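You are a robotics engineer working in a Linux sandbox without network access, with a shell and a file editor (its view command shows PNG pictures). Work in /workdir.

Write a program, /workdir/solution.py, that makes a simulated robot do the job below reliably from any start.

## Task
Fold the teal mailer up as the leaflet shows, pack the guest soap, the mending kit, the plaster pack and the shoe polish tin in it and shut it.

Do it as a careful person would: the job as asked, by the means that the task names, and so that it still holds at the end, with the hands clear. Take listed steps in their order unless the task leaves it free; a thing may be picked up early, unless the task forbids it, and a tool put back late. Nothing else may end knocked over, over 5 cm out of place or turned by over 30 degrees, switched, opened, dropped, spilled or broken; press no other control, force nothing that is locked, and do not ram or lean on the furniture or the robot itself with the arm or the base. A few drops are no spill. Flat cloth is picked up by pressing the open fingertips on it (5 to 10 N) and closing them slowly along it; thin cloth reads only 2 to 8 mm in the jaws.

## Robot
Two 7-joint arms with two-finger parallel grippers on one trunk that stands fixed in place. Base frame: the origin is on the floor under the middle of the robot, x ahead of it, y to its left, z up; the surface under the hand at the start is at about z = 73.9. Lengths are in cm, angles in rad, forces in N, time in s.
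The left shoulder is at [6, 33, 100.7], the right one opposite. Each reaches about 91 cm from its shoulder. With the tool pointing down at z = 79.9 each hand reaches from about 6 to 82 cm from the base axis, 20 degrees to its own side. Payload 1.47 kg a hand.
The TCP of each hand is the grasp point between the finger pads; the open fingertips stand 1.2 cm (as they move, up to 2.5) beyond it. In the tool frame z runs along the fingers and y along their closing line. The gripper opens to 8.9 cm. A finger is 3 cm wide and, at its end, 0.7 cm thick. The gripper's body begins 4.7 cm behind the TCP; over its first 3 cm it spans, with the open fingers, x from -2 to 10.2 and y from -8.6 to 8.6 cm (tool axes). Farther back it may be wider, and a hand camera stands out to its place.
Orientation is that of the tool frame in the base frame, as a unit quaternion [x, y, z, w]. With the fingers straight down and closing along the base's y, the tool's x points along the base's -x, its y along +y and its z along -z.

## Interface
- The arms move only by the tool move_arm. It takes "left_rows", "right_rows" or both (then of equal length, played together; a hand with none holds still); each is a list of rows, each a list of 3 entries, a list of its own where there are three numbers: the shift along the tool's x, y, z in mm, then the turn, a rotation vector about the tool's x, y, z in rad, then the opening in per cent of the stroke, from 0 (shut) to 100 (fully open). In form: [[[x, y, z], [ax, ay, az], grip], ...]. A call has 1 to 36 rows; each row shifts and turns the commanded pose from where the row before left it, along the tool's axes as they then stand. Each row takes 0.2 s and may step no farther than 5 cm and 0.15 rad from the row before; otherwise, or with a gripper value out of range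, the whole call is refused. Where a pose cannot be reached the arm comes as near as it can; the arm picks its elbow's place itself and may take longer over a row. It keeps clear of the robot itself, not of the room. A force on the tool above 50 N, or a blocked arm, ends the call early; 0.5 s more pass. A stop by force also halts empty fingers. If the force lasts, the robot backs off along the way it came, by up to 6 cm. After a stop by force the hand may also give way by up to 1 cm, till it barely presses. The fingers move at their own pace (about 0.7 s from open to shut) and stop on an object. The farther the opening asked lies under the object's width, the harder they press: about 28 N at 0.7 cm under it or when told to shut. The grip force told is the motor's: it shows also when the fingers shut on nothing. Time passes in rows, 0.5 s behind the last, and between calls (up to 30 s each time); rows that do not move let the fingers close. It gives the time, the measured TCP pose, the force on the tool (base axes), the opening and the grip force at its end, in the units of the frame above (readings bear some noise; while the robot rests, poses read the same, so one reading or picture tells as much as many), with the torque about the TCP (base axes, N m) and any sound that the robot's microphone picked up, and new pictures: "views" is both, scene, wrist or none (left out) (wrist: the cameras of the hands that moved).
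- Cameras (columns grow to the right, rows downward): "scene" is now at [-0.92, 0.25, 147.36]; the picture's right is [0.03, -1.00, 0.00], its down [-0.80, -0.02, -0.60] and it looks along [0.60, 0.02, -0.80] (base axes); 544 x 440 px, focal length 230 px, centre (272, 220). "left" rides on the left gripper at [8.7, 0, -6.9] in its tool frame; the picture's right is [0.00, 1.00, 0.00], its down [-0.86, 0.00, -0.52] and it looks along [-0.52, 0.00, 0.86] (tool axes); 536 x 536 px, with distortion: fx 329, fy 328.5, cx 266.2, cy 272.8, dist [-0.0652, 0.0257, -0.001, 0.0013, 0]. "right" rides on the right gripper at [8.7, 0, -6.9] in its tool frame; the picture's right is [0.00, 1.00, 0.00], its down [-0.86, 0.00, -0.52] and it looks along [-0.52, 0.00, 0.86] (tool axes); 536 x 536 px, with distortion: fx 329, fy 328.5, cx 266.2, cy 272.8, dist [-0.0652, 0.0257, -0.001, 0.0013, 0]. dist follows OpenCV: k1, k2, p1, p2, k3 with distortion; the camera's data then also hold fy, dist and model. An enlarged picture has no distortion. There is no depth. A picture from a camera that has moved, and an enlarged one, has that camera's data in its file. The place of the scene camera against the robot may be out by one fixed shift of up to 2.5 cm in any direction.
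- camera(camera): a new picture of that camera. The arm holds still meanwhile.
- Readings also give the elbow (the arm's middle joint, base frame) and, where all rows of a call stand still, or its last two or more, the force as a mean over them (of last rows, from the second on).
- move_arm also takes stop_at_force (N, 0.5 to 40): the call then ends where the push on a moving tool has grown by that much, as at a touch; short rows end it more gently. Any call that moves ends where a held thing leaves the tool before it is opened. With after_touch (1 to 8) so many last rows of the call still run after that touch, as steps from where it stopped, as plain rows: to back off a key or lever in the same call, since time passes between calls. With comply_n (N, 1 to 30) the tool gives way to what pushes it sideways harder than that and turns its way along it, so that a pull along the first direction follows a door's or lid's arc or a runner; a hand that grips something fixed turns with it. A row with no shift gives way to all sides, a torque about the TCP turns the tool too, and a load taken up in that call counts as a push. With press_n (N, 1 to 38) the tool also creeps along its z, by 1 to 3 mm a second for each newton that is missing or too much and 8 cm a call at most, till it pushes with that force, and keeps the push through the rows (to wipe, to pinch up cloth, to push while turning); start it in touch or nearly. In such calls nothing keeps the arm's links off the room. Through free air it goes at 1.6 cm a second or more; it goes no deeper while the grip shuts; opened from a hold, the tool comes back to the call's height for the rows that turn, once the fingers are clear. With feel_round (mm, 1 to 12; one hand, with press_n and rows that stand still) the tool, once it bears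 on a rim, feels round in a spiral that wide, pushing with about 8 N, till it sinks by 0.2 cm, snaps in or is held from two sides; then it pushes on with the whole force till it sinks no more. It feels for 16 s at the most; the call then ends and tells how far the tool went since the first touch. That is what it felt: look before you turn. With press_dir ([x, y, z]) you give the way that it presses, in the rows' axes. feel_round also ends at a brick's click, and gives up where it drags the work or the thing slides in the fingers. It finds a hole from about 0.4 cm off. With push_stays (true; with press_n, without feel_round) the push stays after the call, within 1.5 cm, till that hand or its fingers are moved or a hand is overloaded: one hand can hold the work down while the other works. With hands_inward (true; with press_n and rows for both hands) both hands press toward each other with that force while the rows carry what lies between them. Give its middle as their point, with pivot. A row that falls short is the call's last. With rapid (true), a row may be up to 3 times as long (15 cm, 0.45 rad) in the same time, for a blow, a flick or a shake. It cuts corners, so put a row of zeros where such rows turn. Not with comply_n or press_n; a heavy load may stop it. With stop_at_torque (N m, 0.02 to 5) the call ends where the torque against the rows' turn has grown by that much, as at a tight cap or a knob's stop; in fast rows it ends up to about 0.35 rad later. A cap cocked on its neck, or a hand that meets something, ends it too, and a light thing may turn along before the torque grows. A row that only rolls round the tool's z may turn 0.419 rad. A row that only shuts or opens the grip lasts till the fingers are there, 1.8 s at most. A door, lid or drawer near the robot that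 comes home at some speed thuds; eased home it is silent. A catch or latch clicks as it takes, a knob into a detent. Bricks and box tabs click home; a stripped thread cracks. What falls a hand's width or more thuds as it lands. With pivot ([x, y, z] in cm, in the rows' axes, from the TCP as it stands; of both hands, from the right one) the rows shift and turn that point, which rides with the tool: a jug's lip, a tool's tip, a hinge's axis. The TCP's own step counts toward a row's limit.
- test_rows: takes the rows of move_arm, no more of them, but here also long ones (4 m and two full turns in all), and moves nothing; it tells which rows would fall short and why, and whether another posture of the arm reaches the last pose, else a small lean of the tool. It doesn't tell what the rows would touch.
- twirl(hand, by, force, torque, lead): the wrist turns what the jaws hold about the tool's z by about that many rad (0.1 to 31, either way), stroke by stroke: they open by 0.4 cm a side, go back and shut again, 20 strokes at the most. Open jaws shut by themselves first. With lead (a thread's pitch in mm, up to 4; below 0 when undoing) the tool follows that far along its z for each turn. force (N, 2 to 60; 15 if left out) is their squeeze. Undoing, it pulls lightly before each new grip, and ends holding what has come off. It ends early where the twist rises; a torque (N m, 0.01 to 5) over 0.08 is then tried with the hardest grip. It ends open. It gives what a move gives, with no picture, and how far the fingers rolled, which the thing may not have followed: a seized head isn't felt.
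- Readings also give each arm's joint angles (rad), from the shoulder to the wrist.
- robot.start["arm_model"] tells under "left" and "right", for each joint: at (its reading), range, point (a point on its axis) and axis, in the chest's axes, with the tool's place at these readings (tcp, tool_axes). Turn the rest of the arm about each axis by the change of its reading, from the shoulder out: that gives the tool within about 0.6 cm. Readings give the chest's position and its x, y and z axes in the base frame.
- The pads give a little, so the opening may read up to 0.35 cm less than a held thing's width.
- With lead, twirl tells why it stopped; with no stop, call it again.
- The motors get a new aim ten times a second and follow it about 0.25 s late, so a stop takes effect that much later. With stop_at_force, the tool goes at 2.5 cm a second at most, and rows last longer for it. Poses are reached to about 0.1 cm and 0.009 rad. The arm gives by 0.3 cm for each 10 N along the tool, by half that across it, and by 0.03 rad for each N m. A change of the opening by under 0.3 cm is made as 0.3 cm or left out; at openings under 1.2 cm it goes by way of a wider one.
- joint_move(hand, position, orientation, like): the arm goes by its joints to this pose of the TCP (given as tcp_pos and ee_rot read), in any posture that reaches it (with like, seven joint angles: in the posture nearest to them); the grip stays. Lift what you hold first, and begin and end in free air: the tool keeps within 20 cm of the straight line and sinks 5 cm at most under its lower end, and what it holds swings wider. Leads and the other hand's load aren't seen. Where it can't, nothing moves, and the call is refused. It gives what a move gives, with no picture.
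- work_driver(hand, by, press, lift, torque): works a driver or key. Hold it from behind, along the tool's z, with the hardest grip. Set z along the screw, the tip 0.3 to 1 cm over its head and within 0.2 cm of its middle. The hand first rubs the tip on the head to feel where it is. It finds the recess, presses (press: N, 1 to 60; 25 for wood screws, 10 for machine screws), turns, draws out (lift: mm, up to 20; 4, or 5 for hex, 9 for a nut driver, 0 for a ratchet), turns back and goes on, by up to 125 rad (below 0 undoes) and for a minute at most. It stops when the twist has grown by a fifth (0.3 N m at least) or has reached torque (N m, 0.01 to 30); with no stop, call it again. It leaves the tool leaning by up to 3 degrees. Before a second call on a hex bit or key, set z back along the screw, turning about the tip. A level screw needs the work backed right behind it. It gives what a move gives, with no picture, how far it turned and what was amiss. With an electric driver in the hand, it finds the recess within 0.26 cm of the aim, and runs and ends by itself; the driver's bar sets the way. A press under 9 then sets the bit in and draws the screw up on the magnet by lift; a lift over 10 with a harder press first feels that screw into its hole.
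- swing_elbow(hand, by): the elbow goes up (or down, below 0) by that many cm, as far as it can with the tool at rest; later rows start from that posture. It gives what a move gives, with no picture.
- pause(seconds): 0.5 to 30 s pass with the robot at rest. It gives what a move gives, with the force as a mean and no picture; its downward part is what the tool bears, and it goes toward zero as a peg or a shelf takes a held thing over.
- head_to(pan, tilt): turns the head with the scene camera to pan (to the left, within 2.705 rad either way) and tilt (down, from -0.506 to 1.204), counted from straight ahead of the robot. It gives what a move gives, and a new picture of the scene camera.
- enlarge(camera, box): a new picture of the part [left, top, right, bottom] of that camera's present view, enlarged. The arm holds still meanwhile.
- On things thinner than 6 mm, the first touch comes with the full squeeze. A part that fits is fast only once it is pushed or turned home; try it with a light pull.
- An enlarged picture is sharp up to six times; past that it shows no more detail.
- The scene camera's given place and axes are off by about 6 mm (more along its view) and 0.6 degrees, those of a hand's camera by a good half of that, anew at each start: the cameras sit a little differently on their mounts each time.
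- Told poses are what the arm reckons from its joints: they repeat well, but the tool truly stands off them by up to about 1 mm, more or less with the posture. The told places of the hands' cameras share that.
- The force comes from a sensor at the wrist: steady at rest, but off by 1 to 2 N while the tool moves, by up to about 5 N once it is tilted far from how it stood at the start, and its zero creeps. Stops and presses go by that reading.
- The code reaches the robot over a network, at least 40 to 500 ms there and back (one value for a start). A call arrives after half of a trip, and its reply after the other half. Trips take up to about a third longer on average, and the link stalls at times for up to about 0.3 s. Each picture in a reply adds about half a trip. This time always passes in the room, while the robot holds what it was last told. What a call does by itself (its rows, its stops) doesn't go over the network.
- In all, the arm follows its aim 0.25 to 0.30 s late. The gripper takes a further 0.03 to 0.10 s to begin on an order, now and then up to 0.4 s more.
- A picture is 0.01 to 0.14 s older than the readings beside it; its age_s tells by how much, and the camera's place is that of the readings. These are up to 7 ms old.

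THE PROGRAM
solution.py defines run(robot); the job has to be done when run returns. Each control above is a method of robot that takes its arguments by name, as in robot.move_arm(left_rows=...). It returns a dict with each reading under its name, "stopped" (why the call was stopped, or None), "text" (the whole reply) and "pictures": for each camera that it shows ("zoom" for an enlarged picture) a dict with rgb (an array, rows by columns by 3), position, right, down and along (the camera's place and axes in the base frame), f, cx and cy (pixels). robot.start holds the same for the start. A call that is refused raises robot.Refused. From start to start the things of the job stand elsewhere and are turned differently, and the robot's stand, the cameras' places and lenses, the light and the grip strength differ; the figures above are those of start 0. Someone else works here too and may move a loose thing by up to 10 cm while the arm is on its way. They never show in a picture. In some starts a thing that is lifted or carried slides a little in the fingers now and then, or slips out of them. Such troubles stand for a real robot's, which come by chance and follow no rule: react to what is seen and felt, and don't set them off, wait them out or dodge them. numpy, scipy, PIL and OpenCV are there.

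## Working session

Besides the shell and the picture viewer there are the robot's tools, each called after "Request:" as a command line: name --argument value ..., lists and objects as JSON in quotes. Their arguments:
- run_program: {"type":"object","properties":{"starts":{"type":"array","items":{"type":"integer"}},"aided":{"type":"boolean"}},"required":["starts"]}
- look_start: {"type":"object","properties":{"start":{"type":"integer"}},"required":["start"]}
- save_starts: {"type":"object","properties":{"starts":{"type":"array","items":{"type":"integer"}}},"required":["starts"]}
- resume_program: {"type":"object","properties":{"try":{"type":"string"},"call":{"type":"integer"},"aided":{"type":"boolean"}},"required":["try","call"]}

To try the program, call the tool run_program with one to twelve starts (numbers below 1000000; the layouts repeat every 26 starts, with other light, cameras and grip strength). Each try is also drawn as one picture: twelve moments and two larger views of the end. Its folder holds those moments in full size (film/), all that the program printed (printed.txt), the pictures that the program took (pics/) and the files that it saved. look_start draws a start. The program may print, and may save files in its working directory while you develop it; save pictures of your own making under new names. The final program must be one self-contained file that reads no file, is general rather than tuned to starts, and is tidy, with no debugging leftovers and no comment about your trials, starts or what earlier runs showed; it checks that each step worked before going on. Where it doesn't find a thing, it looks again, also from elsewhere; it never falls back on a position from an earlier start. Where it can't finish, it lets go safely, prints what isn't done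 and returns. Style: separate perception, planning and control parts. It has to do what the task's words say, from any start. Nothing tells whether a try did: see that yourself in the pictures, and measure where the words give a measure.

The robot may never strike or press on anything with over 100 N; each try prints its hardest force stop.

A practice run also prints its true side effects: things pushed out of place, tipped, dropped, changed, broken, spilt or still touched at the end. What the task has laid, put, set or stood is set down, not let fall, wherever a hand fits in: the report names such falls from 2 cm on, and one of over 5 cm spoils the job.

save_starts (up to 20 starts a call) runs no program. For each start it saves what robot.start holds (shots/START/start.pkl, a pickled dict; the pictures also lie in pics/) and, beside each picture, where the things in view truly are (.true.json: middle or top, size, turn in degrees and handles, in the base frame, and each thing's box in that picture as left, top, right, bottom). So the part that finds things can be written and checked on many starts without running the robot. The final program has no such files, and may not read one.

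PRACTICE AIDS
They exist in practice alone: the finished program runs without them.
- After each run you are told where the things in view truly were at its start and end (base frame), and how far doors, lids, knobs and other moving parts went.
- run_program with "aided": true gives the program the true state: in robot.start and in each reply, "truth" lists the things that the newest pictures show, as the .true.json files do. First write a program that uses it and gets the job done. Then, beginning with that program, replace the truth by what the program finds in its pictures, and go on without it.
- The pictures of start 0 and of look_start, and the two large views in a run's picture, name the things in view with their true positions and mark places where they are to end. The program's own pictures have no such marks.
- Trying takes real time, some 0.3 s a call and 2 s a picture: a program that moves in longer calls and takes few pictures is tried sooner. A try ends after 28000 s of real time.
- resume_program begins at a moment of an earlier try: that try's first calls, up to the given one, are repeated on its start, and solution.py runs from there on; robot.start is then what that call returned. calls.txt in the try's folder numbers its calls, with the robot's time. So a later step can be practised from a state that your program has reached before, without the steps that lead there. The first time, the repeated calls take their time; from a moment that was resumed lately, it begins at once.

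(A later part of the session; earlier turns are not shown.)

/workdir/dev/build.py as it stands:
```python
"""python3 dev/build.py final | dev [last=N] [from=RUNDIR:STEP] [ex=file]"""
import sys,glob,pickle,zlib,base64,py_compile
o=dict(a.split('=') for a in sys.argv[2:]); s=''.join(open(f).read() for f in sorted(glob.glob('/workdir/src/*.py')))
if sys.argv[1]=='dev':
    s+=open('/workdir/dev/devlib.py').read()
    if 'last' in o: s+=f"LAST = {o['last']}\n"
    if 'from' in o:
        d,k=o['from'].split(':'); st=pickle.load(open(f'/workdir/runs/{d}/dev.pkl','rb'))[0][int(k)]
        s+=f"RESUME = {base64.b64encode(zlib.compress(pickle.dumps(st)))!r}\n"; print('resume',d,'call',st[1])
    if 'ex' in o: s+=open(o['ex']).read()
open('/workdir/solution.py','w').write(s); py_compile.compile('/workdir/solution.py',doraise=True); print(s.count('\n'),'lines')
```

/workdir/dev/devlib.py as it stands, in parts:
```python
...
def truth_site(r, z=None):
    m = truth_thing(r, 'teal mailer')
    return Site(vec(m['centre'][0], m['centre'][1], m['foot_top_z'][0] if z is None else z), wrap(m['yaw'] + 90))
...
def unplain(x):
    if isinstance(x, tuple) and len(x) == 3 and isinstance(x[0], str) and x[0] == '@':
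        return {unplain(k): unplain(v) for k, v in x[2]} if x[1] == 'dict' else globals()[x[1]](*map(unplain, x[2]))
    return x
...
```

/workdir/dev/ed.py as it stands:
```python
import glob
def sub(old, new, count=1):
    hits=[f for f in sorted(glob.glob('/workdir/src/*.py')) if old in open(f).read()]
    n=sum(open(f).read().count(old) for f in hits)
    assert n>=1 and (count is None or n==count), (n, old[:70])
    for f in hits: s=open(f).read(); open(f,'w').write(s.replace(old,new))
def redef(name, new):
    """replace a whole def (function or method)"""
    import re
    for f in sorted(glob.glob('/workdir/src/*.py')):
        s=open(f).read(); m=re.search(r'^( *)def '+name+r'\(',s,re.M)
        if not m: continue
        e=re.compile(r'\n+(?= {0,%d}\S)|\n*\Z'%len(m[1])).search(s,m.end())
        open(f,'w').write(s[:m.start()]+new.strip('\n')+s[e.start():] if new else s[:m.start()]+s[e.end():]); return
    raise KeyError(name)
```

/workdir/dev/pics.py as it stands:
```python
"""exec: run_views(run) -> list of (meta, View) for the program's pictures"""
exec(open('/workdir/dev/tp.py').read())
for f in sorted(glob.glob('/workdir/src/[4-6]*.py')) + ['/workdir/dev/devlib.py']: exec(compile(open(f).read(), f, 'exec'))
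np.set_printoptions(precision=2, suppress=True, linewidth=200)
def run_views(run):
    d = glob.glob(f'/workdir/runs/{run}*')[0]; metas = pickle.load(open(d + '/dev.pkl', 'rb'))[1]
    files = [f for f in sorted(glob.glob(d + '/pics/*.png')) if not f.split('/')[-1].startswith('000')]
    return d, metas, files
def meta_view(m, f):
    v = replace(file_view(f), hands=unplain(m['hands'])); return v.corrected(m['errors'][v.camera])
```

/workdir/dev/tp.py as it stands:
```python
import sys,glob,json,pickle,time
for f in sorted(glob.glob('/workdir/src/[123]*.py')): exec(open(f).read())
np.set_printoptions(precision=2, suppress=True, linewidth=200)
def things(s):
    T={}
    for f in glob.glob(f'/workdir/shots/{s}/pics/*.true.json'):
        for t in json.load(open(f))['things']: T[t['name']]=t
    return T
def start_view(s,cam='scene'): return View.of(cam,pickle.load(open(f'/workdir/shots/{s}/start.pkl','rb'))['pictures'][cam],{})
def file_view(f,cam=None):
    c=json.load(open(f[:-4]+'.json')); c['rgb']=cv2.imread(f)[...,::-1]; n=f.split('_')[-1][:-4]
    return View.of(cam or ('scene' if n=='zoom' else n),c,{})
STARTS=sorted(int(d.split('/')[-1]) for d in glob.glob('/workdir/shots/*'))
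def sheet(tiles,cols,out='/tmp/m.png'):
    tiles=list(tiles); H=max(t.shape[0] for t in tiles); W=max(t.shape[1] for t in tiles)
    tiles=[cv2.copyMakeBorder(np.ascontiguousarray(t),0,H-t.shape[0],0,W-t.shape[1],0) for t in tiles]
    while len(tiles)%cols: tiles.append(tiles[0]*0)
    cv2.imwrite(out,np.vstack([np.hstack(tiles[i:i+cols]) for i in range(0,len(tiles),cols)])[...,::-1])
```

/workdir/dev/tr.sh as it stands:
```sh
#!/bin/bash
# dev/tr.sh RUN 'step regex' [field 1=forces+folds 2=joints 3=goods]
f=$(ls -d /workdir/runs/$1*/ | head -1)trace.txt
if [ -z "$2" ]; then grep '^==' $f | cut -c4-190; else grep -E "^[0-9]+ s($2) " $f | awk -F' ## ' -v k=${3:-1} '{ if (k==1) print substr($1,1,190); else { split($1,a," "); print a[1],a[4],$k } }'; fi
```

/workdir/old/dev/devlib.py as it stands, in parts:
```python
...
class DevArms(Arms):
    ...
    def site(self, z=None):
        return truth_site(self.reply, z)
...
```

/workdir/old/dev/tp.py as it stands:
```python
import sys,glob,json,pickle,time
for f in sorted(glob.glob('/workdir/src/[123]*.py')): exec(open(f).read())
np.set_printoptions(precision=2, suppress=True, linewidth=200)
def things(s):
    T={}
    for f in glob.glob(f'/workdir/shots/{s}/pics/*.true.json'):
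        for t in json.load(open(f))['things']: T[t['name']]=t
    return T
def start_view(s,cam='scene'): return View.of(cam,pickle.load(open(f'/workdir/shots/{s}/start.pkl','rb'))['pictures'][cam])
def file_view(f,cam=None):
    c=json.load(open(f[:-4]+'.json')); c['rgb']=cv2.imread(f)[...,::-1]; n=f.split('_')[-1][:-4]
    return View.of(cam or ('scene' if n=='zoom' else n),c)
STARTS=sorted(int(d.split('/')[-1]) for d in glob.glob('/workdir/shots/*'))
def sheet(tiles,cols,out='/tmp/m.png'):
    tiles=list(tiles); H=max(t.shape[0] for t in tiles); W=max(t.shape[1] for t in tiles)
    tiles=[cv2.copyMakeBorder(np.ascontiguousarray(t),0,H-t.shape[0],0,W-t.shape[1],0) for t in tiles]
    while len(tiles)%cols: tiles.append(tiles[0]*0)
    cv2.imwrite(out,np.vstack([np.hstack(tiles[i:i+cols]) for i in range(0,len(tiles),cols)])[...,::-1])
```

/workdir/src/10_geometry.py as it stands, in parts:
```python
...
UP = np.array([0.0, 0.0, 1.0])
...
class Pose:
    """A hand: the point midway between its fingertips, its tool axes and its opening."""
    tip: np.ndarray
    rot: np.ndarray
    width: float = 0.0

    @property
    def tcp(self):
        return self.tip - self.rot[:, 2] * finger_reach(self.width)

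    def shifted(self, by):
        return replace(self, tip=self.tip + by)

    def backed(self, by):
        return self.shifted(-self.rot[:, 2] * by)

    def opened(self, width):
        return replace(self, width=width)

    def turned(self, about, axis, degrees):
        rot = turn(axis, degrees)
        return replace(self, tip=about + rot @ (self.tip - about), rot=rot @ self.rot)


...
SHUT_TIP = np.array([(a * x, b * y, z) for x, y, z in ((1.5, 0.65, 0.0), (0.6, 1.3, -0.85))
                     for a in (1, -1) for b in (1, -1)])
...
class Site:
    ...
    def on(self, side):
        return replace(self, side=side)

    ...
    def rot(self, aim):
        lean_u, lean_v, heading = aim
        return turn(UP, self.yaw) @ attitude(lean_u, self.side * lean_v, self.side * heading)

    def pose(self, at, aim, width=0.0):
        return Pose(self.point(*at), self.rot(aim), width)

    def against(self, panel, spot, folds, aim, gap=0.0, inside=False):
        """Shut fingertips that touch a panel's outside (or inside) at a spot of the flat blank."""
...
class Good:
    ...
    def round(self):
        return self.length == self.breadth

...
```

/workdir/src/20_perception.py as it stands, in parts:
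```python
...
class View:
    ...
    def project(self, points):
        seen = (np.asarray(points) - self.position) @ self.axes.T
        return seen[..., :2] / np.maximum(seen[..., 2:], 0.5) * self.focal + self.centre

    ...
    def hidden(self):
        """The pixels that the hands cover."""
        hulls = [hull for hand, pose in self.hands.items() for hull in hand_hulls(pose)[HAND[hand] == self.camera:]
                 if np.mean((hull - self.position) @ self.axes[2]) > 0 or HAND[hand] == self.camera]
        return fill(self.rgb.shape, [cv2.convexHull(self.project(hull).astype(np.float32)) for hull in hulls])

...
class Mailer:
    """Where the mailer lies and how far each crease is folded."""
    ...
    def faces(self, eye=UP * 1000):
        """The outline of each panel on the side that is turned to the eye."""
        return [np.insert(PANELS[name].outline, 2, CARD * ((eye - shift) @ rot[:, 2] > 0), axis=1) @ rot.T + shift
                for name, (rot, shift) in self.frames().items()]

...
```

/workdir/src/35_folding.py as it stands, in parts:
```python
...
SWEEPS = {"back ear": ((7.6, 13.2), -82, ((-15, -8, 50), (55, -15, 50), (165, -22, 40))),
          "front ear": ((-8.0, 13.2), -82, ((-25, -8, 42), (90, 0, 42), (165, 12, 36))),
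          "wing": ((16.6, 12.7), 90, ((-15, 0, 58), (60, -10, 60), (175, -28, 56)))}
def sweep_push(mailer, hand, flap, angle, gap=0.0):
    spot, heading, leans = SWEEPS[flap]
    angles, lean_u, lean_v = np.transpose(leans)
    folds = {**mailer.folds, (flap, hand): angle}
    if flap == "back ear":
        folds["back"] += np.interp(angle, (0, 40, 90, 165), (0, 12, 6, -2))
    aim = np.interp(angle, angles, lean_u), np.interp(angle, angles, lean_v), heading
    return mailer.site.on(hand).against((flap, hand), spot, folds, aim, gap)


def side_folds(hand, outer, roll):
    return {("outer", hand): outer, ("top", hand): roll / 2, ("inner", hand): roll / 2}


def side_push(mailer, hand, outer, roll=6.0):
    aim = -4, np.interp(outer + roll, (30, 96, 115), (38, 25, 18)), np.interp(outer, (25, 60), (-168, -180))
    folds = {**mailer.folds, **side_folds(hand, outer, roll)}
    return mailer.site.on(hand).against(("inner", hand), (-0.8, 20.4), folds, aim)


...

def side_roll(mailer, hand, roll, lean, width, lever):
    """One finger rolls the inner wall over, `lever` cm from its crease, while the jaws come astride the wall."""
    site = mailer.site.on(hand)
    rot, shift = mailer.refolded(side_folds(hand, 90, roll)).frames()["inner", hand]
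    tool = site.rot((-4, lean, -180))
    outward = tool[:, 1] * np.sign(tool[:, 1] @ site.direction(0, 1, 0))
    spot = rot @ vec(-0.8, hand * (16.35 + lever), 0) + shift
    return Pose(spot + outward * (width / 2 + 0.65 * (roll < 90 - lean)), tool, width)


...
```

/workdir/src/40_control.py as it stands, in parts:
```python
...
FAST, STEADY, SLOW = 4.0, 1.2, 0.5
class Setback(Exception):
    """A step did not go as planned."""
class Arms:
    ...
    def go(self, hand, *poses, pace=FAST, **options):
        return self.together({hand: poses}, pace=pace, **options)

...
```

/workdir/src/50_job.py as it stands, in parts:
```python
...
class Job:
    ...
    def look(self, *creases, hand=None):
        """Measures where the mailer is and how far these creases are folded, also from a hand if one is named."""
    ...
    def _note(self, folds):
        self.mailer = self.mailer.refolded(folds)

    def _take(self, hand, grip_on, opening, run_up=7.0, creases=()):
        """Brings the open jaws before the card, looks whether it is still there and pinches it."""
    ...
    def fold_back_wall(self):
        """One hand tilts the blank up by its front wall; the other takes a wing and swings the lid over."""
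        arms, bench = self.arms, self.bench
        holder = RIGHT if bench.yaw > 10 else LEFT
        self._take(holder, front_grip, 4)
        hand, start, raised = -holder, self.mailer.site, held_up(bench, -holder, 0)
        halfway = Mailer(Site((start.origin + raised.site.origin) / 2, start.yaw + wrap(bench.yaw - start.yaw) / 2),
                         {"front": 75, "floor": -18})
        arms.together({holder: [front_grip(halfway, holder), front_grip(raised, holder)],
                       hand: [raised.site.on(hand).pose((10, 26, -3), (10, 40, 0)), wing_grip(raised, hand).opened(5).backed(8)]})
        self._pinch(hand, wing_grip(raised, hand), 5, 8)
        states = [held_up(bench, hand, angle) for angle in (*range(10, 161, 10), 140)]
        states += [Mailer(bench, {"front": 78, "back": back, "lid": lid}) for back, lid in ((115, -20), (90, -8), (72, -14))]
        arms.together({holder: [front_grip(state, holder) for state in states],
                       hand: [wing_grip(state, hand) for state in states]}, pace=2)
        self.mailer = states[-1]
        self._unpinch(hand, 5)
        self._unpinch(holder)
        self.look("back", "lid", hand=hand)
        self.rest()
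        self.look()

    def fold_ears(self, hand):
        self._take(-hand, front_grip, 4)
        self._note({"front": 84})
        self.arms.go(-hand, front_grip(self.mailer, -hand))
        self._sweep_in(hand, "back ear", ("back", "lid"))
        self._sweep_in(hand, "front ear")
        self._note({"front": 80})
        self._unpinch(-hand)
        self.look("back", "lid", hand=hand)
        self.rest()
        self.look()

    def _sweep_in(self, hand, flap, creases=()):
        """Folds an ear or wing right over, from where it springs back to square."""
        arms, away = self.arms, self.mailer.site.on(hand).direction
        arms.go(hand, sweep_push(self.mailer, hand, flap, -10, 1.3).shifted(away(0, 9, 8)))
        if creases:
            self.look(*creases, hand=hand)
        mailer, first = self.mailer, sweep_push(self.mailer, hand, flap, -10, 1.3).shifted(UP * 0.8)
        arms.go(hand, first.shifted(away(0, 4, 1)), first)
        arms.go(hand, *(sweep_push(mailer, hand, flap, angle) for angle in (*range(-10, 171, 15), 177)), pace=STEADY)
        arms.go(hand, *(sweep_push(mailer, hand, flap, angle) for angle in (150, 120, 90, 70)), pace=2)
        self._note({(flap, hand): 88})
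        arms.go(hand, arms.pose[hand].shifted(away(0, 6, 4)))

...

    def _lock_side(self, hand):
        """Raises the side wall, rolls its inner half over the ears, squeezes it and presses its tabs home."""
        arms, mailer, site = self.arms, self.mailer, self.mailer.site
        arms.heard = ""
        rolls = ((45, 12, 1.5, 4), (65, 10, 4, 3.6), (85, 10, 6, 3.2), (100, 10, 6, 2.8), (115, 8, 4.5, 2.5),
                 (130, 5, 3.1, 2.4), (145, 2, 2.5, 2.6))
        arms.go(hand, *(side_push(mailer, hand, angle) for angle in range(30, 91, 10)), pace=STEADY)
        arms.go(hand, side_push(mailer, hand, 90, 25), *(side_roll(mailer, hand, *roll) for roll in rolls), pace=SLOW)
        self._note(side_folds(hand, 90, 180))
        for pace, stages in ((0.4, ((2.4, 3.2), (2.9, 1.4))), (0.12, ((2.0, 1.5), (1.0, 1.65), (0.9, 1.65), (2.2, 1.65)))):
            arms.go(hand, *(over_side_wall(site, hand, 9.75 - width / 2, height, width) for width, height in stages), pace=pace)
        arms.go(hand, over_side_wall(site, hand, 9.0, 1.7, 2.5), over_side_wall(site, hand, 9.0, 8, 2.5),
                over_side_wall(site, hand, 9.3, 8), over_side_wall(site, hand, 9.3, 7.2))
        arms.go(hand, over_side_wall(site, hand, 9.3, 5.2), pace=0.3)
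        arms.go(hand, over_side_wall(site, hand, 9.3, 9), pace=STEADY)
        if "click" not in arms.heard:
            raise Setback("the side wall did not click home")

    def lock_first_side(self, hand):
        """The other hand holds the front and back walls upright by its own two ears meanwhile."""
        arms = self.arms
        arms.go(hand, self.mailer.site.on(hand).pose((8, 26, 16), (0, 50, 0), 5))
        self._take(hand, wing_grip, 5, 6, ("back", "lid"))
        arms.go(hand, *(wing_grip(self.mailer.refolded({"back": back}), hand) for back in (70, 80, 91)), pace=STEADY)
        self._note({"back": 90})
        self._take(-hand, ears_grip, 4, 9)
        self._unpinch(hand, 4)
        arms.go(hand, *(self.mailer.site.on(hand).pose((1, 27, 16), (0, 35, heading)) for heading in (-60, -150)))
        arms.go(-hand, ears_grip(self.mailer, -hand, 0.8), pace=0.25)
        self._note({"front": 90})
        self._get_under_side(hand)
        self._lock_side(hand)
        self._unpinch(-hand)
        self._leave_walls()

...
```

```bash
cd /workdir && sed -i 's/else grep -E "^\[0-9\]+ s($2) " $f |/else grep -E "^[0-9]+ s($2) " $f | grep -vE " (enla|came) " |/' dev/tr.sh; dev/tr.sh 035_start1 5; dev/tr.sh 035_start1 5 2 | tail -4;  dev/tr.sh 035_start5 6; dev/tr.sh 035_start5 6 2 | tail -7
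```

```text
86 s5 move _take:1199 t173 lF0,0,0w0.00 rF0,0,0w3.96 M[52.1,0.2,74.0]y0t0 B=50 F=77 LID=-14 lFE=-10 rBE=87 rFE=89 
88 s5 fit2 m0.96 d0.1,-0.1,-0  0.1s
89 s5 move _pinch:1207 t176 lF0,0,0w0.00 rF0,0,0w0.29 M[52.1,0.1,74.1]y0t0 B=50 F=80 lFE=-10 rBE=87 rFE=89 
90 s5 move fold_ears:1344 t176 lF0,0,0w0.00 rF0,1,0w0.29 M[52.1,0.2,74.1]y0t0 B=50 F=83 lFE=-10 rBE=87 rFE=89 
91 s5 move _sweep_in:1356 t179 lF0,0,-1w0.00 rF0,0,0w0.29 M[52.1,0.2,74.1]y0t1 B=50 F=83 rBE=87 rFE=89 
93 s5 fit2 m0.86 d0.1,-0.1,-0 B=49(50) LID=-15(-14) 0.1s
94 s5 move _sweep_in:1360 t181 lF1,0,1w0.00 rF0,0,0w0.29 M[52.1,0.2,74.1]y0t1 F=83 rBE=87 rFE=89 stopped in row 5 (left hand): the force on the tool passed its limit at 50 N (the readings ar
90 fold_ears:1344 [-2.1,0.1,1.9,2.0,-0.1,1.1,-0.8][50.9,44.11,98.1]g21 [-2.1,-0.3,2.7,2.3,0.3,0.5,2.0][46.11,-6.03,79.35]g25
91 _sweep_in:1356 [-2.7,-0.7,2.4,1.9,1.4,1.4,-2.4][61.87,23.41,82.9]g22 [-2.1,-0.3,2.7,2.3,0.3,0.5,2.0][46.11,-6.05,79.4]g25
93 m0.86 
94 _sweep_in:1360 [-2.6,-0.8,2.5,1.8,1.6,1.3,-2.5][61.67,18.07,76.61]g0 [-2.1,-0.3,2.7,2.3,0.3,0.5,2.0][46.1,-6.07,79.39]g25
109 s6 move lock_first_side:1397 t229 lF0,0,0w4.99 rF0,1,0w0.00 M[49.7,0.2,74.7]y1t0 B=45 LID=-13 lBE=90 lFE=88 
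110 s6 move _take:1199 t233 lF-1,0,-1w4.99 rF0,1,0w0.00 M[49.7,0.2,74.7]y1t0 B=45 F=79 LID=-13 lBE=90 lFE=88 
112 s6 fit2 m0.67 d0.1,0.0,-0 B=54(45) LID=-24(-13) 0.2s
114 s6 fit2 m0.69 d0.1,0.0,-0 B=54(45) LID=-24(-13) 0.2s
115 s6 move _pinch:1207 t237 lF-1,0,-2w0.29 rF0,1,0w0.00 M[49.5,0.4,75.2]y1t2 B=47 LID=-16 lBE=90 lFE=88 
116 s6 move lock_first_side:1399 t239 lF-1,1,-1w0.29 rF1,1,0w0.00 M[48.5,0.3,74.8]y1t1 B=76 F=78 LID=-11 lBE=90 lFE=88 
117 s6 move _take:1199 t244 lF-1,1,-2w0.29 rF1,1,0w3.96 M[48.5,0.3,74.8]y1t1 LID=-11 lBE=90 rBE=87 rFE=86 
119 s6 fit2 m0.75 d0.2,-0.1,-0  0.1s
120 s6 move _pinch:1207 t248 lF-1,0,-2w0.29 rF0,2,0w0.31 M[48.4,0.3,74.8]y1t2 B=75 F=78 lBE=90 rBE=88 rFE=88 
121 s6 move _unpinch:1213 t250 lF-1,1,-1w4.01 rF0,1,0w0.31 M[48.5,0.2,74.9]y0t1 B=75 F=78 LID=-11 rBE=89 rFE=89 
122 s6 move lock_first_side:1403 t254 lF0,0,-1w0.00 rF1,1,0w0.31 M[48.5,0.2,74.9]y0t1 B=75 F=78 LID=-11 lBE=90 rBE=89 rFE=89 
123 s6 move lock_first_side:1404 t256 lF0,0,-1w0.00 rF-2,0,12w0.31 M[48.5,0.3,74.7]y1t0 B=83 F=87 LID=-11 lBE=90 rBE=91 rFE=91 
124 s6 move _get_under_side:1370 t258 lF0,0,-1w0.00 rF-2,-1,11w0.29 M[48.5,0.2,75.8]y1t7 B=84 F=88 rBE=90 rFE=90 rOUT=7 
125 s6 move _get_under_side:1373 t260 lF-1,6,0w0.00 rF0,-1,9w0.31 M[48.5,0.1,75.8]y0t7 B=84 lOUT=2 rBE=90 rFE=90 rOUT=7 
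126 s6 move _get_under_side:1374 t262 lF-1,2,-1w0.00 rF1,-1,9w0.31 M[48.5,0.2,74.8]y1t1 B=84 lIN=7 lOUT=20 lTOP=8 rBE=91 rFE=91 
127 s6 move _lock_side:1382 t265 lF0,1,0w0.00 rF1,1,8w0.31 M[48.5,0.2,74.7]y1t0 lFE=89 lIN=6 lOUT=86 lTOP=7 rBE=91 rFE=91 
128 s6 move _lock_side:1383 t271 lF0,0,1w2.47 rF0,1,0w0.31 M[48.5,0.2,74.7]y1t0 lBE=89 lFE=90 lIN=46 lOUT=90 lTOP=94 rBE=90 rFE=90 stopped in row 22 (left hand): the held thing left the tool
129 s6 move _lock_side:1383 t272 lF-1,0,2w2.47 rF4,0,8w0.31 M[48.5,0.3,74.7]y1t0 lBE=89 lFE=90 lIN=46 lOUT=90 lTOP=94 rBE=90 rFE=90 
130 s6 move _lock_side:1386 t274 lF-1,1,3w2.88 rF2,0,9w0.31 M[48.4,0.3,74.7]y1t0 F=90 lBE=90 lFE=90 lIN=62 lOUT=90 lTOP=96 rBE=90 rFE=90 
131 s6 move _lock_side:1386 t278 lF-1,2,0w2.21 rF2,0,8w0.31 M[48.4,0.3,74.7]y1t0 F=90 lBE=90 lFE=90 lIN=108 lOUT=90 lTOP=70 rBE=91 rFE=91 
132 s6 move _lock_side:1387 t280 lF0,0,1w0.00 rF2,0,8w0.31 M[48.4,0.3,74.7]y1t0 lBE=90 lFE=90 lIN=108 lOUT=90 lTOP=70 rBE=91 rFE=91 
133 s6 move _lock_side:1389 t282 lF-8,9,32w0.00 rF3,0,7w0.31 M[48.4,0.3,74.7]y1t0 lBE=91 lFE=91 lIN=108 lOUT=90 lTOP=70 rBE=91 rFE=91 
134 s6 move _lock_side:1390 t283 lF0,0,0w0.00 rF2,0,8w0.31 M[48.4,0.3,74.7]y1t0 lBE=90 lFE=90 lIN=107 lOUT=90 lTOP=70 rBE=91 rFE=91 
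128 _lock_side:1383 [-0.7,0.9,1.4,2.2,-1.1,1.0,-1.9][47.61,8.87,81.36]g2 [-0.6,0.7,1.2,2.2,-1.1,0.8,-1.9][48.81,-8.99,78.21]g25
129 _lock_side:1383 [-0.7,0.9,1.4,2.2,-1.1,1.0,-1.9][47.61,8.88,81.37]g2 [-0.6,0.7,1.2,2.2,-1.1,0.8,-1.9][48.79,-8.98,78.21]g25
130 _lock_side:1386 [-0.7,0.9,1.3,2.1,-1.2,1.0,-1.8][47.61,8.58,78.45]g2 [-0.6,0.7,1.2,2.2,-1.1,0.8,-1.9][48.71,-8.93,78.17]g25
131 _lock_side:1386 [-0.7,0.9,1.3,2.2,-1.2,1.0,-1.8][47.6,8.92,78.65]g1 [-0.6,0.7,1.2,2.2,-1.1,0.8,-1.9][48.69,-8.92,78.16]g25
132 _lock_side:1387 [-0.8,0.9,1.5,2.2,-1.1,1.1,-1.9][47.57,9.47,84.15]g23 [-0.6,0.7,1.2,2.2,-1.1,0.8,-1.9][48.69,-8.93,78.15]g24
133 _lock_side:1389 [-0.8,0.9,1.4,2.2,-1.1,1.1,-1.9][47.6,9.37,83.55]g22 [-0.6,0.7,1.2,2.2,-1.1,0.8,-1.9][48.69,-8.93,78.15]g25
134 _lock_side:1390 [-0.8,0.8,1.5,2.2,-1.0,1.1,-1.9][47.51,9.54,85.93]g22 [-0.6,0.7,1.2,2.2,-1.1,0.8,-1.9][48.69,-8.93,78.15]g25
```

```bash
cd /workdir && for r in 024 025 026; do echo == $r; grep -hE "sq|deep|down|top|r130|click|rel" runs/${r}_*/printed.txt | cut -c1-250 | tail -14; done; cat old/ex/e4.py | cut -c1-200 | head -30
```

```text
== 024
deep t190 lF[-1,2,1]w2.80 rF[0,-1,1]w0.32 M[52.2,0.1,74.0]y-1t0 F=84 lFE=91 lIN=69 lOUT=89 lTOP=90 rBE=90 rFE=90
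w1.3 t196 lF[0,1,0]w1.40 rF[0,0,1]w0.32 M[52.2,0.1,74.0]y0t0 lFE=90 lIN=103 lOUT=90 lTOP=76 rBE=90 rFE=90 stopped in row 1 (left hand): the held thing left the tool; the commanded pose is now the measured one
sq t198 lF[0,2,0]w0.92 rF[0,-1,1]w0.32 M[52.1,0.1,74.0]y0t0 lFE=90 lIN=103 lOUT=90 lTOP=77 rBE=91 rFE=91
down t200 lF[-4,4,9]w0.92 rF[0,-1,0]w0.32 M[52.2,0.0,74.0]y0t0 lFE=90 lIN=103 lOUT=90 lTOP=78 rBE=91 rFE=91
== 025
['stopped', 'text', 'time_s', 'left_tcp_pos', 'left_ee_rot', 'left_force', 'left_wrist_torque', 'left_gripper_width', 'left_grip_force', 'left_joint angles', 'left_elbow', 'right_tcp_pos', 'right_ee_rot', 'right_force', 'right_wrist_torque', 'right_g
z5.6 t222 lF[-6,1,16]w0.00 rF[0,0,1]w8.00 M[52.3,0.1,74.0]y0t0 B=84 F=84 lBE=90 lFE=90 lIN=99 lOUT=90 lTOP=80 rFE=88 heard: click, click
== 026
r130 t190 lF[-8,1,26]w3.56 rF[2,-6,30]w0.32 M[52.5,-0.2,74.0]y0t0 lBE=89 lFE=90 lIN=14 lOUT=85 lTOP=81 lW=15 rBE=91 rFE=91
deep t194 lF[0,-1,2]w2.84 rF[1,-2,15]w0.32 M[52.5,-0.1,74.0]y0t0 F=91 lBE=89 lFE=89 lIN=62 lOUT=89 lTOP=98 rBE=91 rFE=91
sq t198 lF[0,2,1]w0.92 rF[1,1,13]w0.32 M[52.4,0.2,74.0]y0t0 F=91 lBE=90 lFE=90 lIN=110 lOUT=90 lTOP=70 rBE=91 rFE=91
down t200 lF[-8,10,22]w0.92 rF[2,1,13]w0.32 M[52.5,0.1,74.0]y0t0 F=91 lBE=90 lFE=90 lIN=110 lOUT=90 lTOP=70 rBE=91 rFE=91
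top t207 lF[-7,7,25]w0.00 rF[2,0,13]w0.32 M[52.4,0.1,74.0]y0t0 lBE=90 lFE=90 lIN=88 lOUT=90 lTOP=92 lW=15 rBE=91 rFE=91 heard: click, click
r130 t229 lF[-1,0,3]w0.96 rF[2,1,4]w3.16 M[52.4,0.0,74.0]y0t0 lBE=90 lFE=90 lIN=89 lOUT=90 lTOP=92 rBE=89 rFE=89 rIN=33 rOUT=86 rTOP=87
deep t232 lF[0,-1,2]w0.96 rF[0,1,2]w3.00 M[52.5,0.1,74.0]y0t0 lBE=90 lFE=90 lIN=89 lOUT=90 lTOP=92 rBE=89 rFE=89 rIN=59 rOUT=89 rTOP=98
sq t235 lF[0,-2,2]w0.96 rF[1,2,0]w0.92 M[52.4,0.1,74.0]y0t0 lBE=90 lFE=90 lIN=88 lOUT=90 lTOP=92 rBE=90 rFE=90 rIN=110 rOUT=90 rTOP=70
down t237 lF[1,-1,1]w0.96 rF[-8,-4,22]w0.92 M[52.5,0.1,74.0]y0t0 lBE=90 lFE=90 lIN=88 lOUT=90 lTOP=92 rBE=90 rFE=90 rIN=110 rOUT=90 rTOP=71
top t244 lF[1,0,2]w0.96 rF[-8,-5,28]w0.00 M[52.5,0.2,74.0]y0t0 lBE=90 lFE=90 lIN=88 lOUT=90 lTOP=92 rBE=90 rFE=90 rIN=90 rOUT=90 rTOP=91 heard: click, click
def run(robot):
    A = DevArms(robot); site = Site(vec(52.2, 0.1, 73.9), 0)
    def go(*a, **k):
        try: A.go(*a, **k)
        except Setback: pass
    print(list(robot.start.keys()))
    go(RIGHT, site.pose((-1, -1, 9), (-3, -20, -90), 8))
    robot.enlarge(camera='right', box=[100, 0, 436, 336])
    go(LEFT, site.pose((-0.8, 9.3, 12), (-4, 10, -90)), site.pose((-0.8, 9.3, 7.2), (-4, 10, -90)))
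    for z in (6.6, 6.2, 5.6, 5.0):
        go(LEFT, site.pose((-0.8, 9.3, z), (-4, 10, -90)), pace=.2, tag=f'z{z}')
    print(A.reply['text'][-300:])
    go(LEFT, site.pose((-0.8, 14, 12), (-4, 10, -90)), tag='off')
    robot.enlarge(camera='right', box=[100, 0, 436, 336])
```

```bash
cd /workdir && dev/tr.sh 035_start5 '3|4' | cut -d' ' -f1,4- | cut -c1-150; cat >> dev/pics.py <<'EOF'
def truth_mailer(m):
    est = unplain(m['mailer']); return Mailer(truth_site(m, est.site.origin[2]), {**est.folds, **m['known']})
def overlay(v, mailer, col=(255, 0, 0), im=None):
    im = v.rgb.copy() if im is None else im
    for f in mailer.faces(v.position): cv2.polylines(im, [np.int32(np.round(v.project(f) * 16))], True, col, 1, cv2.LINE_AA, 4)
    return im
def show(run, calls, cols=3, size=480, over=True):
    d, metas, files = run_views(run); tiles = []
    for m, f in zip(metas, files):
        if m['call'] in calls:
            v = meta_view(m, f); im = overlay(v, truth_mailer(m) if m['truth'] else unplain(m['mailer'])) if over else v.rgb.copy()
            if over: k = v.hidden(); im[k] = im[k] * 0.8 + np.uint8([50, 50, 0])
            s = size / max(im.shape[:2]); im = cv2.resize(im, None, fx=s, fy=s, interpolation=cv2.INTER_AREA); cv2.putText(im, str(m['call']), (3, 14), 0, .5, (255, 0, 0)); tiles.append(im)
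    sheet(tiles, cols)
EOF
python3 -c "
exec(open('/workdir/dev/pics.py').read())
show('035_start5',[111,112,118,119],2,500)"
```

```text
51 _take:1199 t113 lF0,0,1w4.03 rF0,1,0w0.00 M[42.0,-0.4,74.7]y2t0 F=78 lFE=-14 rFE=-14 
53 m0.78 d-0.0,0.0,1  0.1s
54 _pinch:1207 t116 lF0,0,0w0.29 rF0,0,0w0.00 M[42.1,-0.3,74.7]y3t0 F=80 lFE=-14 rFE=-14 
55 fold_back_wall:1327 t121 lF0,-1,0w0.29 rF1,0,1w4.97 M[42.0,0.0,91.6]y0t38 F=68 lFE=-14 rFE=-14 
56 _pinch:1207 t123 lF1,-1,-1w0.29 rF0,1,1w0.29 M[42.1,-0.1,91.6]y0t38 F=68 lFE=-14 rW=21 
57 fold_back_wall:1332 t131 lF-2,-1,0w0.31 rF2,2,5w0.31 M[48.9,0.0,74.7]y0t0 F=78 LID=-26 lFE=-14 rFE=-14 rW=-5 
58 fold_back_wall:1332 t134 lF0,-3,0w0.31 rF1,3,0w0.29 M[49.0,0.0,74.8]y0t1 B=68 F=79 LID=-12 lFE=-14 
59 _unpinch:1213 t136 lF0,0,0w0.29 rF1,1,0w4.97 M[49.1,0.1,74.7]y0t0 B=62 F=78 lFE=-14 
60 _unpinch:1213 t138 lF0,0,0w3.00 rF1,1,0w4.97 M[49.1,0.1,74.7]y0t0 F=78 lFE=-14 
62 m0.81 d-0.0,0.2,-0 B=61(62) LID=-11(-12) 0.1s
63 rest:1188 t143 lF0,0,0w0.00 rF0,0,0w0.00 M[49.1,0.1,74.7]y0t0 lFE=-14 
64 m0.88 d0.1,0.0,0  0.1s
65 _take:1199 t148 lF0,0,0w4.03 rF0,0,0w0.00 M[49.1,0.1,74.7]y0t0 B=62 F=78 LID=-12 lFE=-14 rFE=-14 
67 m0.82 d0.2,0.1,1  0.1s
68 _pinch:1207 t152 lF0,0,0w0.29 rF0,0,0w0.00 M[49.3,0.1,74.7]y0t0 B=61 F=78 LID=-12 lFE=-14 rFE=-14 
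69 fold_ears:1344 t152 lF0,0,0w0.29 rF0,0,0w0.00 M[49.3,0.2,74.7]y1t0 B=60 F=84 LID=-12 lFE=-14 rFE=-14 
70 _sweep_in:1356 t156 lF0,0,0w0.29 rF1,0,0w0.00 M[49.3,0.2,74.7]y1t1 B=60 F=83 lFE=-14 
72 m0.75 d0.2,0.1,-0 B=61(60) LID=-16(-12) 0.2s
73 _sweep_in:1360 t158 lF0,0,0w0.29 rF0,-1,2w0.00 M[49.3,0.2,74.7]y1t1 F=83 lFE=-14 
74 _sweep_in:1361 t163 lF1,1,1w0.31 rF0,1,0w0.00 M[49.5,0.3,74.7]y1t1 B=47 F=83 LID=-12 lFE=-14 rBE=170 rFE=-14 
75 _sweep_in:1362 t165 lF0,0,1w0.29 rF1,1,0w0.00 M[49.3,0.2,74.7]y1t1 F=83 lFE=-14 rBE=87 rFE=-14 
76 _sweep_in:1364 t167 lF0,0,0w0.29 rF1,1,0w0.00 M[49.3,0.2,74.7]y1t1 F=83 lFE=-14 rBE=87 rFE=-14 
77 _sweep_in:1356 t168 lF0,-1,0w0.29 rF1,0,0w0.00 M[49.3,0.2,74.7]y1t1 B=48 F=83 lFE=-14 rFE=-14 
78 _sweep_in:1360 t170 lF0,0,0w0.29 rF0,0,0w0.00 M[49.3,0.2,74.7]y1t1 B=48 F=83 lFE=-14 rFE=-14 
79 _sweep_in:1361 t174 lF-2,1,1w0.29 rF2,-1,0w0.00 M[49.3,0.2,74.7]y0t1 B=48 F=84 lFE=-14 rBE=87 rFE=168 
80 _sweep_in:1362 t176 lF0,0,0w0.29 rF1,0,0w0.00 M[49.3,0.2,74.7]y1t1 F=83 lFE=-14 rBE=87 rFE=86 
81 _sweep_in:1364 t177 lF0,0,0w0.29 rF1,1,0w0.00 M[49.3,0.2,74.7]y1t1 F=83 lFE=-14 rBE=87 rFE=86 
82 _unpinch:1213 t179 lF-1,-1,0w3.00 rF1,1,0w0.00 M[49.3,0.2,74.7]y1t0 F=78 lFE=-14 rBE=87 rFE=86 
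84 m0.77 d0.1,0.1,-0 B=48(48) LID=-14(-12) 0.1s
85 rest:1188 t184 lF0,0,0w0.00 rF0,1,0w0.00 M[49.3,0.2,74.7]y1t0 lFE=-14 
86 m0.91 d0.2,-0.0,-0  0.0s
```

View /tmp/m.png

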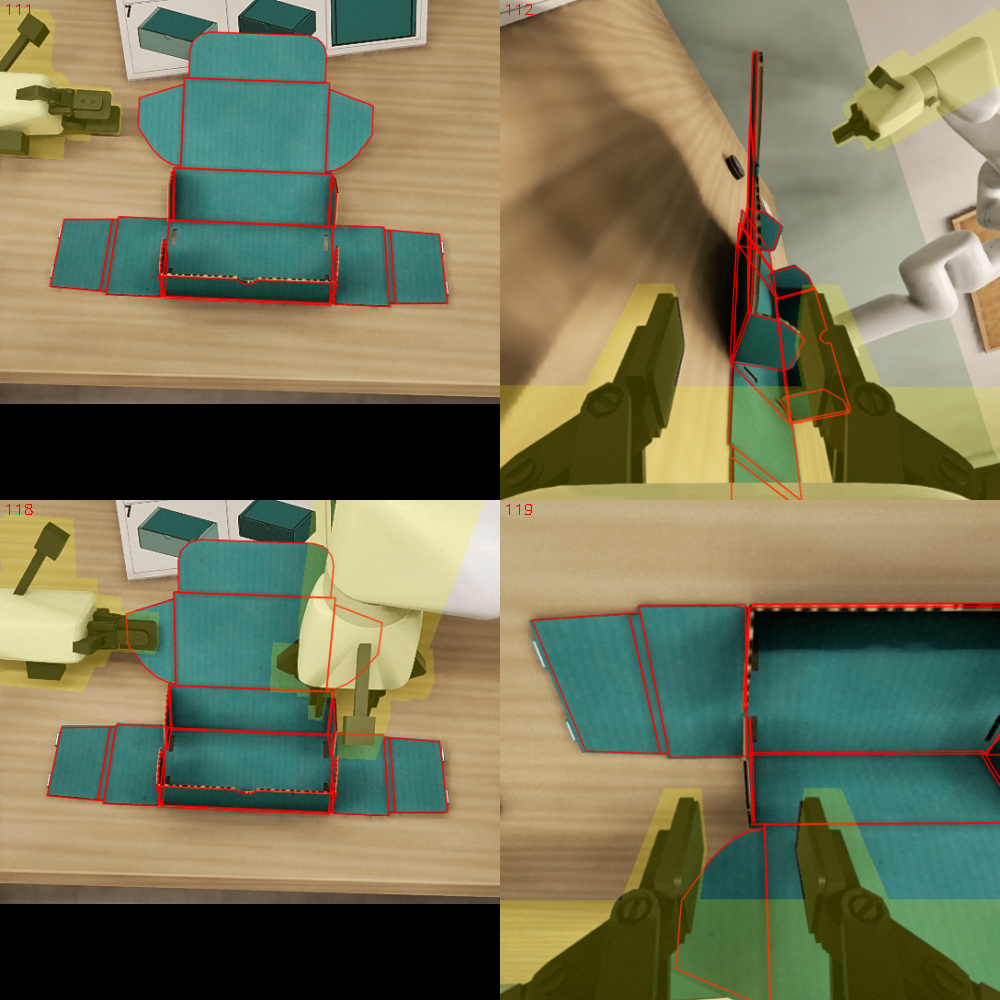

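```bash
cd /workdir
python3 - <<'EOF'
exec(open('/workdir/dev/ed.py').read())
sub("(0, 12, 6, -2))","(0, 12, 10, 8))")
sub('''    return mailer.site.on(hand).against((flap, hand), spot, folds, aim, gap)
''','''    poses = [mailer.site.on(hand).against((flap, hand), (u + np.sign(u) * rise, v), folds, aim, gap)
             for rise in np.linspace(0, 2.2, 12)]
    return next((pose for pose in poses if pose.lowest > mailer.site.origin[2] + 0.5), poses[-1])
''')
sub("    spot, heading, leans = SWEEPS[flap]","    (u, v), heading, leans = SWEEPS[flap]")
sub('''    def shifted(self, by):''','''    @property
    def lowest(self):
        """The height of the lowest corner of the shut fingertips."""
        return self.tip[2] + np.min(SHUT_TIP @ self.rot[2])

    def shifted(self, by):''')
sub("sweep_push(self.mailer, hand, flap, -10, 1.3).shifted(UP * 0.8)","sweep_push(self.mailer, hand, flap, -10, 1.3)")
sub('''self._take(hand, wing_grip, 5, 6, ("back", "lid"))''','''self._take(hand, wing_grip, 5, 6)''')
sub('''("back", "lid"))''','''("back",))''')
sub('''self.look("back", "lid", hand=hand)''','''self.look("back", hand=hand)''',2)
sub("(72, -14))]","(72, -13))]")
sub("((2.0, 1.5), (1.0, 1.65), (0.9, 1.65), (2.2, 1.65))","((2.0, 1.5), (1.0, 1.65), *[(0.0, 1.65)] * 4)")
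sub("for back in (70, 80, 91))","for back in (75, 92))")
EOF
python3 dev/build.py dev from=035_start5:4
```

```text
resume 035_start5 call 64
1584 lines
```

```bash
cd /workdir && python3 - <<'EOF'
exec(open('/workdir/dev/ed.py').read())
redef('_lock_side','''
    def _lock_side(self, hand):
        """Raises the side wall, rolls its inner half over the ears, squeezes it and presses its tabs home."""
        arms, mailer, over = self.arms, self.mailer, partial(over_side_wall, self.mailer.site, hand)
        arms.heard = ""
        arms.go(hand, *(side_push(mailer, hand, angle) for angle in range(30, 91, 10)), pace=STEADY)
        arms.go(hand, side_push(mailer, hand, 90, 25), *(side_roll(mailer, hand, *roll) for roll in ROLLS), pace=SLOW)
        self._note(side_folds(hand, 90, 180))
        arms.go(hand, over(8.55, 3.2, 2.4), over(8.3, 1.4, 2.9), pace=0.4)
        for depth in (5.3, 5.1, 4.9):
            arms.go(hand, over(8.75, 1.5, 2.0), over(9.25, 1.65, 1.0), *[over(9.27, 1.65)] * 3, pace=0.12)
            arms.go(hand, *[over(9.27, 1.65, 2.2)] * 2, over(9.27, 8, 2.2), over(9.3, 8), over(9.3, 7.2))
            arms.go(hand, over(9.3, depth), pace=0.3)
            arms.go(hand, over(9.3, 9), pace=STEADY)
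            if "click" in arms.heard:
                return
            arms.go(hand, over(8.75, 9, 2.6), over(8.75, 1.5, 2.6), pace=STEADY)
        raise Setback("the side wall did not click home")
''')
sub('''def side_roll(mailer''','''ROLLS = ((45, 12, 1.5, 4), (65, 10, 4, 3.6), (85, 10, 6, 3.2), (100, 10, 6, 2.8), (115, 8, 4.5, 2.5),
         (130, 5, 3.1, 2.4), (145, 2, 2.5, 2.6))


def side_roll(mailer''')
EOF
python3 dev/build.py dev from=035_start5:4
```

```text
resume 035_start5 call 64
1588 lines
```

Request:
resume_program --try "035_start5" --call 64 --aided true

```text
start 5: the program ran to its end; ended at 285 s after 71 calls; force stops 1, the hardest at 70 N; side effects: guest mailer right front ear is still touched; guest mailer right back ear is still touched; guest mailer left inner is still touched; picture: runs/036_start5/film.png
truly, at the start (base frame, cm): teal mailer middle [49.5, 0.8, 74.7], turned -83.0 degrees; guest soap middle [49.1, 38.0, 75.4], turned -96.0 degrees; teal mailer inside top [49.9, 0.8, 74.8], turned -83.0 degrees; mending kit middle [61.7, 39.1, 75.4], turned -28.0 degrees; plaster pack middle [46.4, -35.4, 75.4], turned 122.0 degrees; shoe polish tin middle [41.4, -20.6, 75.4], turned -130.0 degrees; teal mailer right inner wall middle [52.0, -18.4, 74.7], turned to 0.0 degrees (shut 90.0, open 0.0); teal mailer left inner wall middle [47.1, 20.0, 74.7], turned to 0.0 degrees (shut 90.0, open 0.0); teal mailer right wall top middle [51.5, -15.1, 74.7], turned to 0.0 degrees (shut 90.0, open 0.0); teal mailer left wall top middle [47.5, 16.7, 74.7], turned to 0.0 degrees (shut 90.0, open 0.0); teal mailer right outer wall middle [51.1, -11.8, 74.7], turned to -0.0 degrees (shut 90.0, open 0.0); teal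 mailer right front ear middle [42.7, -11.8, 74.7], turned to -0.0 degrees (shut 90.0, open 0.0); teal mailer left outer wall middle [48.0, 13.3, 74.7], turned to -0.0 degrees (shut 90.0, open 0.0); teal mailer left back ear middle [56.3, 13.4, 74.7], turned to 0.0 degrees (shut 90.0, open 0.0); teal mailer right back ear middle [59.2, -9.7, 74.7], turned to 0.0 degrees (shut 90.0, open 0.0); teal mailer left front ear middle [39.8, 11.3, 74.7], turned to -0.0 degrees (shut 90.0, open 0.0)
truly, at the end (base frame, cm): teal mailer middle [49.3, 0.3, 74.7], turned -88.0 degrees; guest soap middle [49.1, 38.0, 75.4], turned -96.0 degrees; teal mailer inside top [49.7, 0.3, 74.8], turned -88.0 degrees; mending kit middle [61.7, 39.1, 75.4], turned -28.0 degrees; plaster pack middle [46.4, -35.4, 75.4], turned 122.0 degrees; shoe polish tin middle [58.7, -34.1, 75.4], turned -131.0 degrees; teal mailer right back ear middle [52.5, -8.8, 77.5], turned to 90.2 degrees (shut 90.0, open 0.0); teal mailer right front ear middle [46.5, -9.0, 77.7], turned to 90.2 degrees (shut 90.0, open 0.0); teal mailer left inner wall middle [49.0, 11.6, 80.3], turned to 92.8 degrees (shut 90.0, open 0.0); teal mailer right outer wall middle [49.7, -12.3, 74.7], turned to 0.7 degrees (shut 90.0, open 0.0); teal mailer left front ear middle [46.0, 9.5, 77.7], turned to 89.5 degrees (shut 90.0, open 0.0); teal mailer left back ear middle [52.0, 9.7, 77.5], turned to 87.7 degrees (shut 90.0, open 0.0); teal mailer left wall top middle [49.0, 14.4, 79.2], turned to 29.9 degrees (shut 90.0, open 0.0); teal mailer left outer wall middle [49.0, 12.1, 76.8], turned to 43.7 degrees (shut 90.0, open 0.0); teal mailer right wall top middle [49.8, -15.7, 74.8], turned to 0.0 degrees (shut 90.0, open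 0.0); teal mailer left lid wing middle [55.4, 11.2, 85.9], turned to -1.4 degrees (shut 90.0, open 0.0)
truly, parts that move: teal mailer right inner wall turns from 90 (shut) to 0 (open) degrees: 0 at the start, 0 to 0 on the way, -0 at the end; teal mailer left inner wall turns from 90 (shut) to 0 (open) degrees: 0 at the start, 0 to 137.4 on the way, 92.8 at the end; teal mailer right wall top turns from 90 (shut) to 0 (open) degrees: 0 at the start, 0 to 0 on the way, 0 at the end; teal mailer left wall top turns from 90 (shut) to 0 (open) degrees: 0 at the start, 0 to 54.4 on the way, 29.9 at the end; teal mailer right outer wall turns from 90 (shut) to 0 (open) degrees: -0 at the start, -0 to 6.4 on the way, 0.7 at the end; teal mailer right front ear turns from 90 (shut) to 0 (open) degrees: -0 at the start, -30.5 to 170.3 on the way, 90.2 at the end; teal mailer left outer wall turns from 90 (shut) to 0 (open) degrees: -0 at the start, -0.3 to 90.5 on the way, 43.7 at the end; teal mailer left back ear turns from 90 (shut) to 0 (open) degrees: 0 at the start, -1.1 to 166.2 on the way, 87.7 at the end
SETBACK 6 an arm stopped short: stopped in row 8 (left hand): the force on the tool passed its limit at 70 N (the readings are from after the stop); the commanded pose is now the measured one
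```

```bash
cd /workdir && dev/tr.sh 036_start5 '4|5' | grep -E "fit|BE=1[0-9][0-9]" | cut -d' ' -f1,4- | cut -c1-150;  dev/tr.sh 036_start5 '6' | cut -d' ' -f1,4- | cut -c1-170
```

```text
68 m0.81 d0.2,0.1,0  0.1s
73 m0.76 d0.1,0.1,-0 B=60(60) 0.1s
75 _sweep_in:1372 t163 lF1,0,0w0.31 rF0,1,0w0.00 M[49.4,0.3,74.7]y1t1 B=51 F=83 LID=-12 lFE=-14 rBE=165 rFE=-14 
85 m0.77 d-0.0,0.1,-0 B=48(51) 0.1s
87 m0.91 d0.1,0.0,0  0.1s
90 m0.84 d0.0,-0.0,0  0.1s
95 m0.92 d0.1,0.0,1 B=50(52) 0.1s
97 _sweep_in:1372 t206 lF-2,1,0w0.00 rF1,0,0w0.31 M[49.6,0.2,74.8]y1t1 B=49 F=83 LID=-12 lBE=166 lFE=-14 rFE=88 
107 m0.88 d0.1,-0.0,1 B=47(50) 0.1s
109 m0.94 d0.2,0.1,0  0.1s
110 lock_first_side:1408 t231 lF0,1,0w4.99 rF0,1,0w0.00 M[49.5,0.2,74.7]y1t0 B=50 LID=-12 lBE=85 lFE=88 
111 _take:1210 t234 lF0,1,-1w4.99 rF0,1,0w0.00 M[49.5,0.2,74.7]y1t0 B=50 F=79 LID=-12 lBE=85 lFE=88 
113 m0.54 d-0.0,0.0,0  0.1s
115 m0.55 d-0.0,0.1,0  0.1s
116 _pinch:1218 t237 lF-1,0,0w0.31 rF0,1,0w0.00 M[49.5,0.3,75.0]y1t3 B=50 LID=-11 lBE=85 lFE=88 
117 lock_first_side:1410 t239 lF0,0,1w0.29 rF0,1,0w0.00 M[49.1,0.2,74.7]y2t0 B=87 F=78 LID=-5 lBE=85 lFE=88 
118 _take:1210 t244 lF-1,1,2w0.29 rF1,1,0w3.96 M[49.1,0.2,74.7]y2t0 LID=-6 lBE=85 lFE=88 rBE=84 rFE=88 
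120 m0.92 d0.2,-0.1,-0  0.1s
121 _pinch:1218 t247 lF-1,1,2w0.31 rF0,2,0w0.31 M[49.1,0.2,74.7]y2t0 B=87 F=78 lBE=85 rBE=89 rFE=89 
122 _unpinch:1224 t249 lF-1,1,-1w4.01 rF1,1,-1w0.31 M[49.1,0.1,74.7]y2t0 B=87 F=78 LID=-10 rBE=90 rFE=90 
123 lock_first_side:1414 t254 lF0,0,0w0.00 rF0,1,0w0.31 M[49.1,0.1,74.7]y2t0 B=87 F=78 LID=-10 lFE=88 rBE=90 rFE=90 
124 lock_first_side:1415 t256 lF0,0,0w0.00 rF-5,-4,18w0.31 M[49.1,0.2,74.7]y2t0 B=93 F=85 LID=-11 lFE=88 rBE=91 rFE=91 
125 _get_under_side:1381 t258 lF0,1,-1w0.00 rF-3,-2,16w0.31 M[49.1,0.1,75.7]y2t6 B=93 F=86 rBE=91 rFE=91 rOUT=6 
126 _get_under_side:1384 t260 lF0,3,0w0.00 rF-3,-2,16w0.31 M[49.1,0.1,75.8]y2t6 B=92 lIN=2 lOUT=2 lTOP=3 rBE=91 rFE=91 rOUT=6 
127 _get_under_side:1385 t261 lF0,1,-1w0.00 rF-2,-3,16w0.31 M[49.1,0.2,74.8]y2t1 B=92 F=87 lIN=9 lOUT=20 lTOP=10 rBE=91 rFE=91 
128 _lock_side:1391 t265 lF-1,1,0w0.00 rF-1,-1,14w0.31 M[49.1,0.2,74.7]y2t0 lFE=89 lIN=7 lOUT=86 lTOP=8 rBE=91 rFE=91 
129 _lock_side:1392 t270 lF0,-1,3w2.57 rF-2,-1,14w0.31 M[49.2,0.2,74.7]y2t0 lBE=90 lFE=90 lIN=124 lOUT=90 lTOP=16 rBE=91 rFE=91 
130 _lock_side:1394 t273 lF0,-1,4w2.95 rF-1,-1,13w0.31 M[49.2,0.2,74.7]y2t0 F=88 lBE=90 lFE=90 lIN=137 lOUT=90 lTOP=18 rBE=91 rFE=91 
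131 _lock_side:1396 t276 lF0,0,-1w1.01 rF-1,0,13w0.31 M[49.1,0.3,74.7]y2t0 lBE=90 lFE=90 lIN=124 lOUT=90 lTOP=54 rBE=91 rFE=91 
132 _lock_side:1397 t279 lF0,-1,1w0.00 rF0,1,12w0.31 M[49.2,0.4,74.7]y2t0 lBE=88 lFE=88 lIN=87 lOUT=51 lTOP=27 rBE=90 rFE=90 
133 _lock_side:1398 t281 lF-6,8,26w0.00 rF1,1,11w0.31 M[49.2,0.4,74.7]y2t0 lBE=90 lFE=93 lIN=93 lOUT=50 lTOP=28 rBE=90 rFE=90 
134 _lock_side:1399 t282 lF0,0,0w0.00 rF0,1,11w0.31 M[49.2,0.4,74.7]y2t0 lBE=88 lFE=88 lIN=76 lOUT=50 lTOP=25 rBE=90 rFE=90 
135 _lock_side:1402 t284 lF-2,1,4w3.84 rF1,1,2w0.31 M[49.3,0.4,74.7]y2t0 lBE=88 lFE=86 lIN=93 lOUT=43 lTOP=30 rBE=90 rFE=90 stopped in row 8 (left hand): the force on the
```

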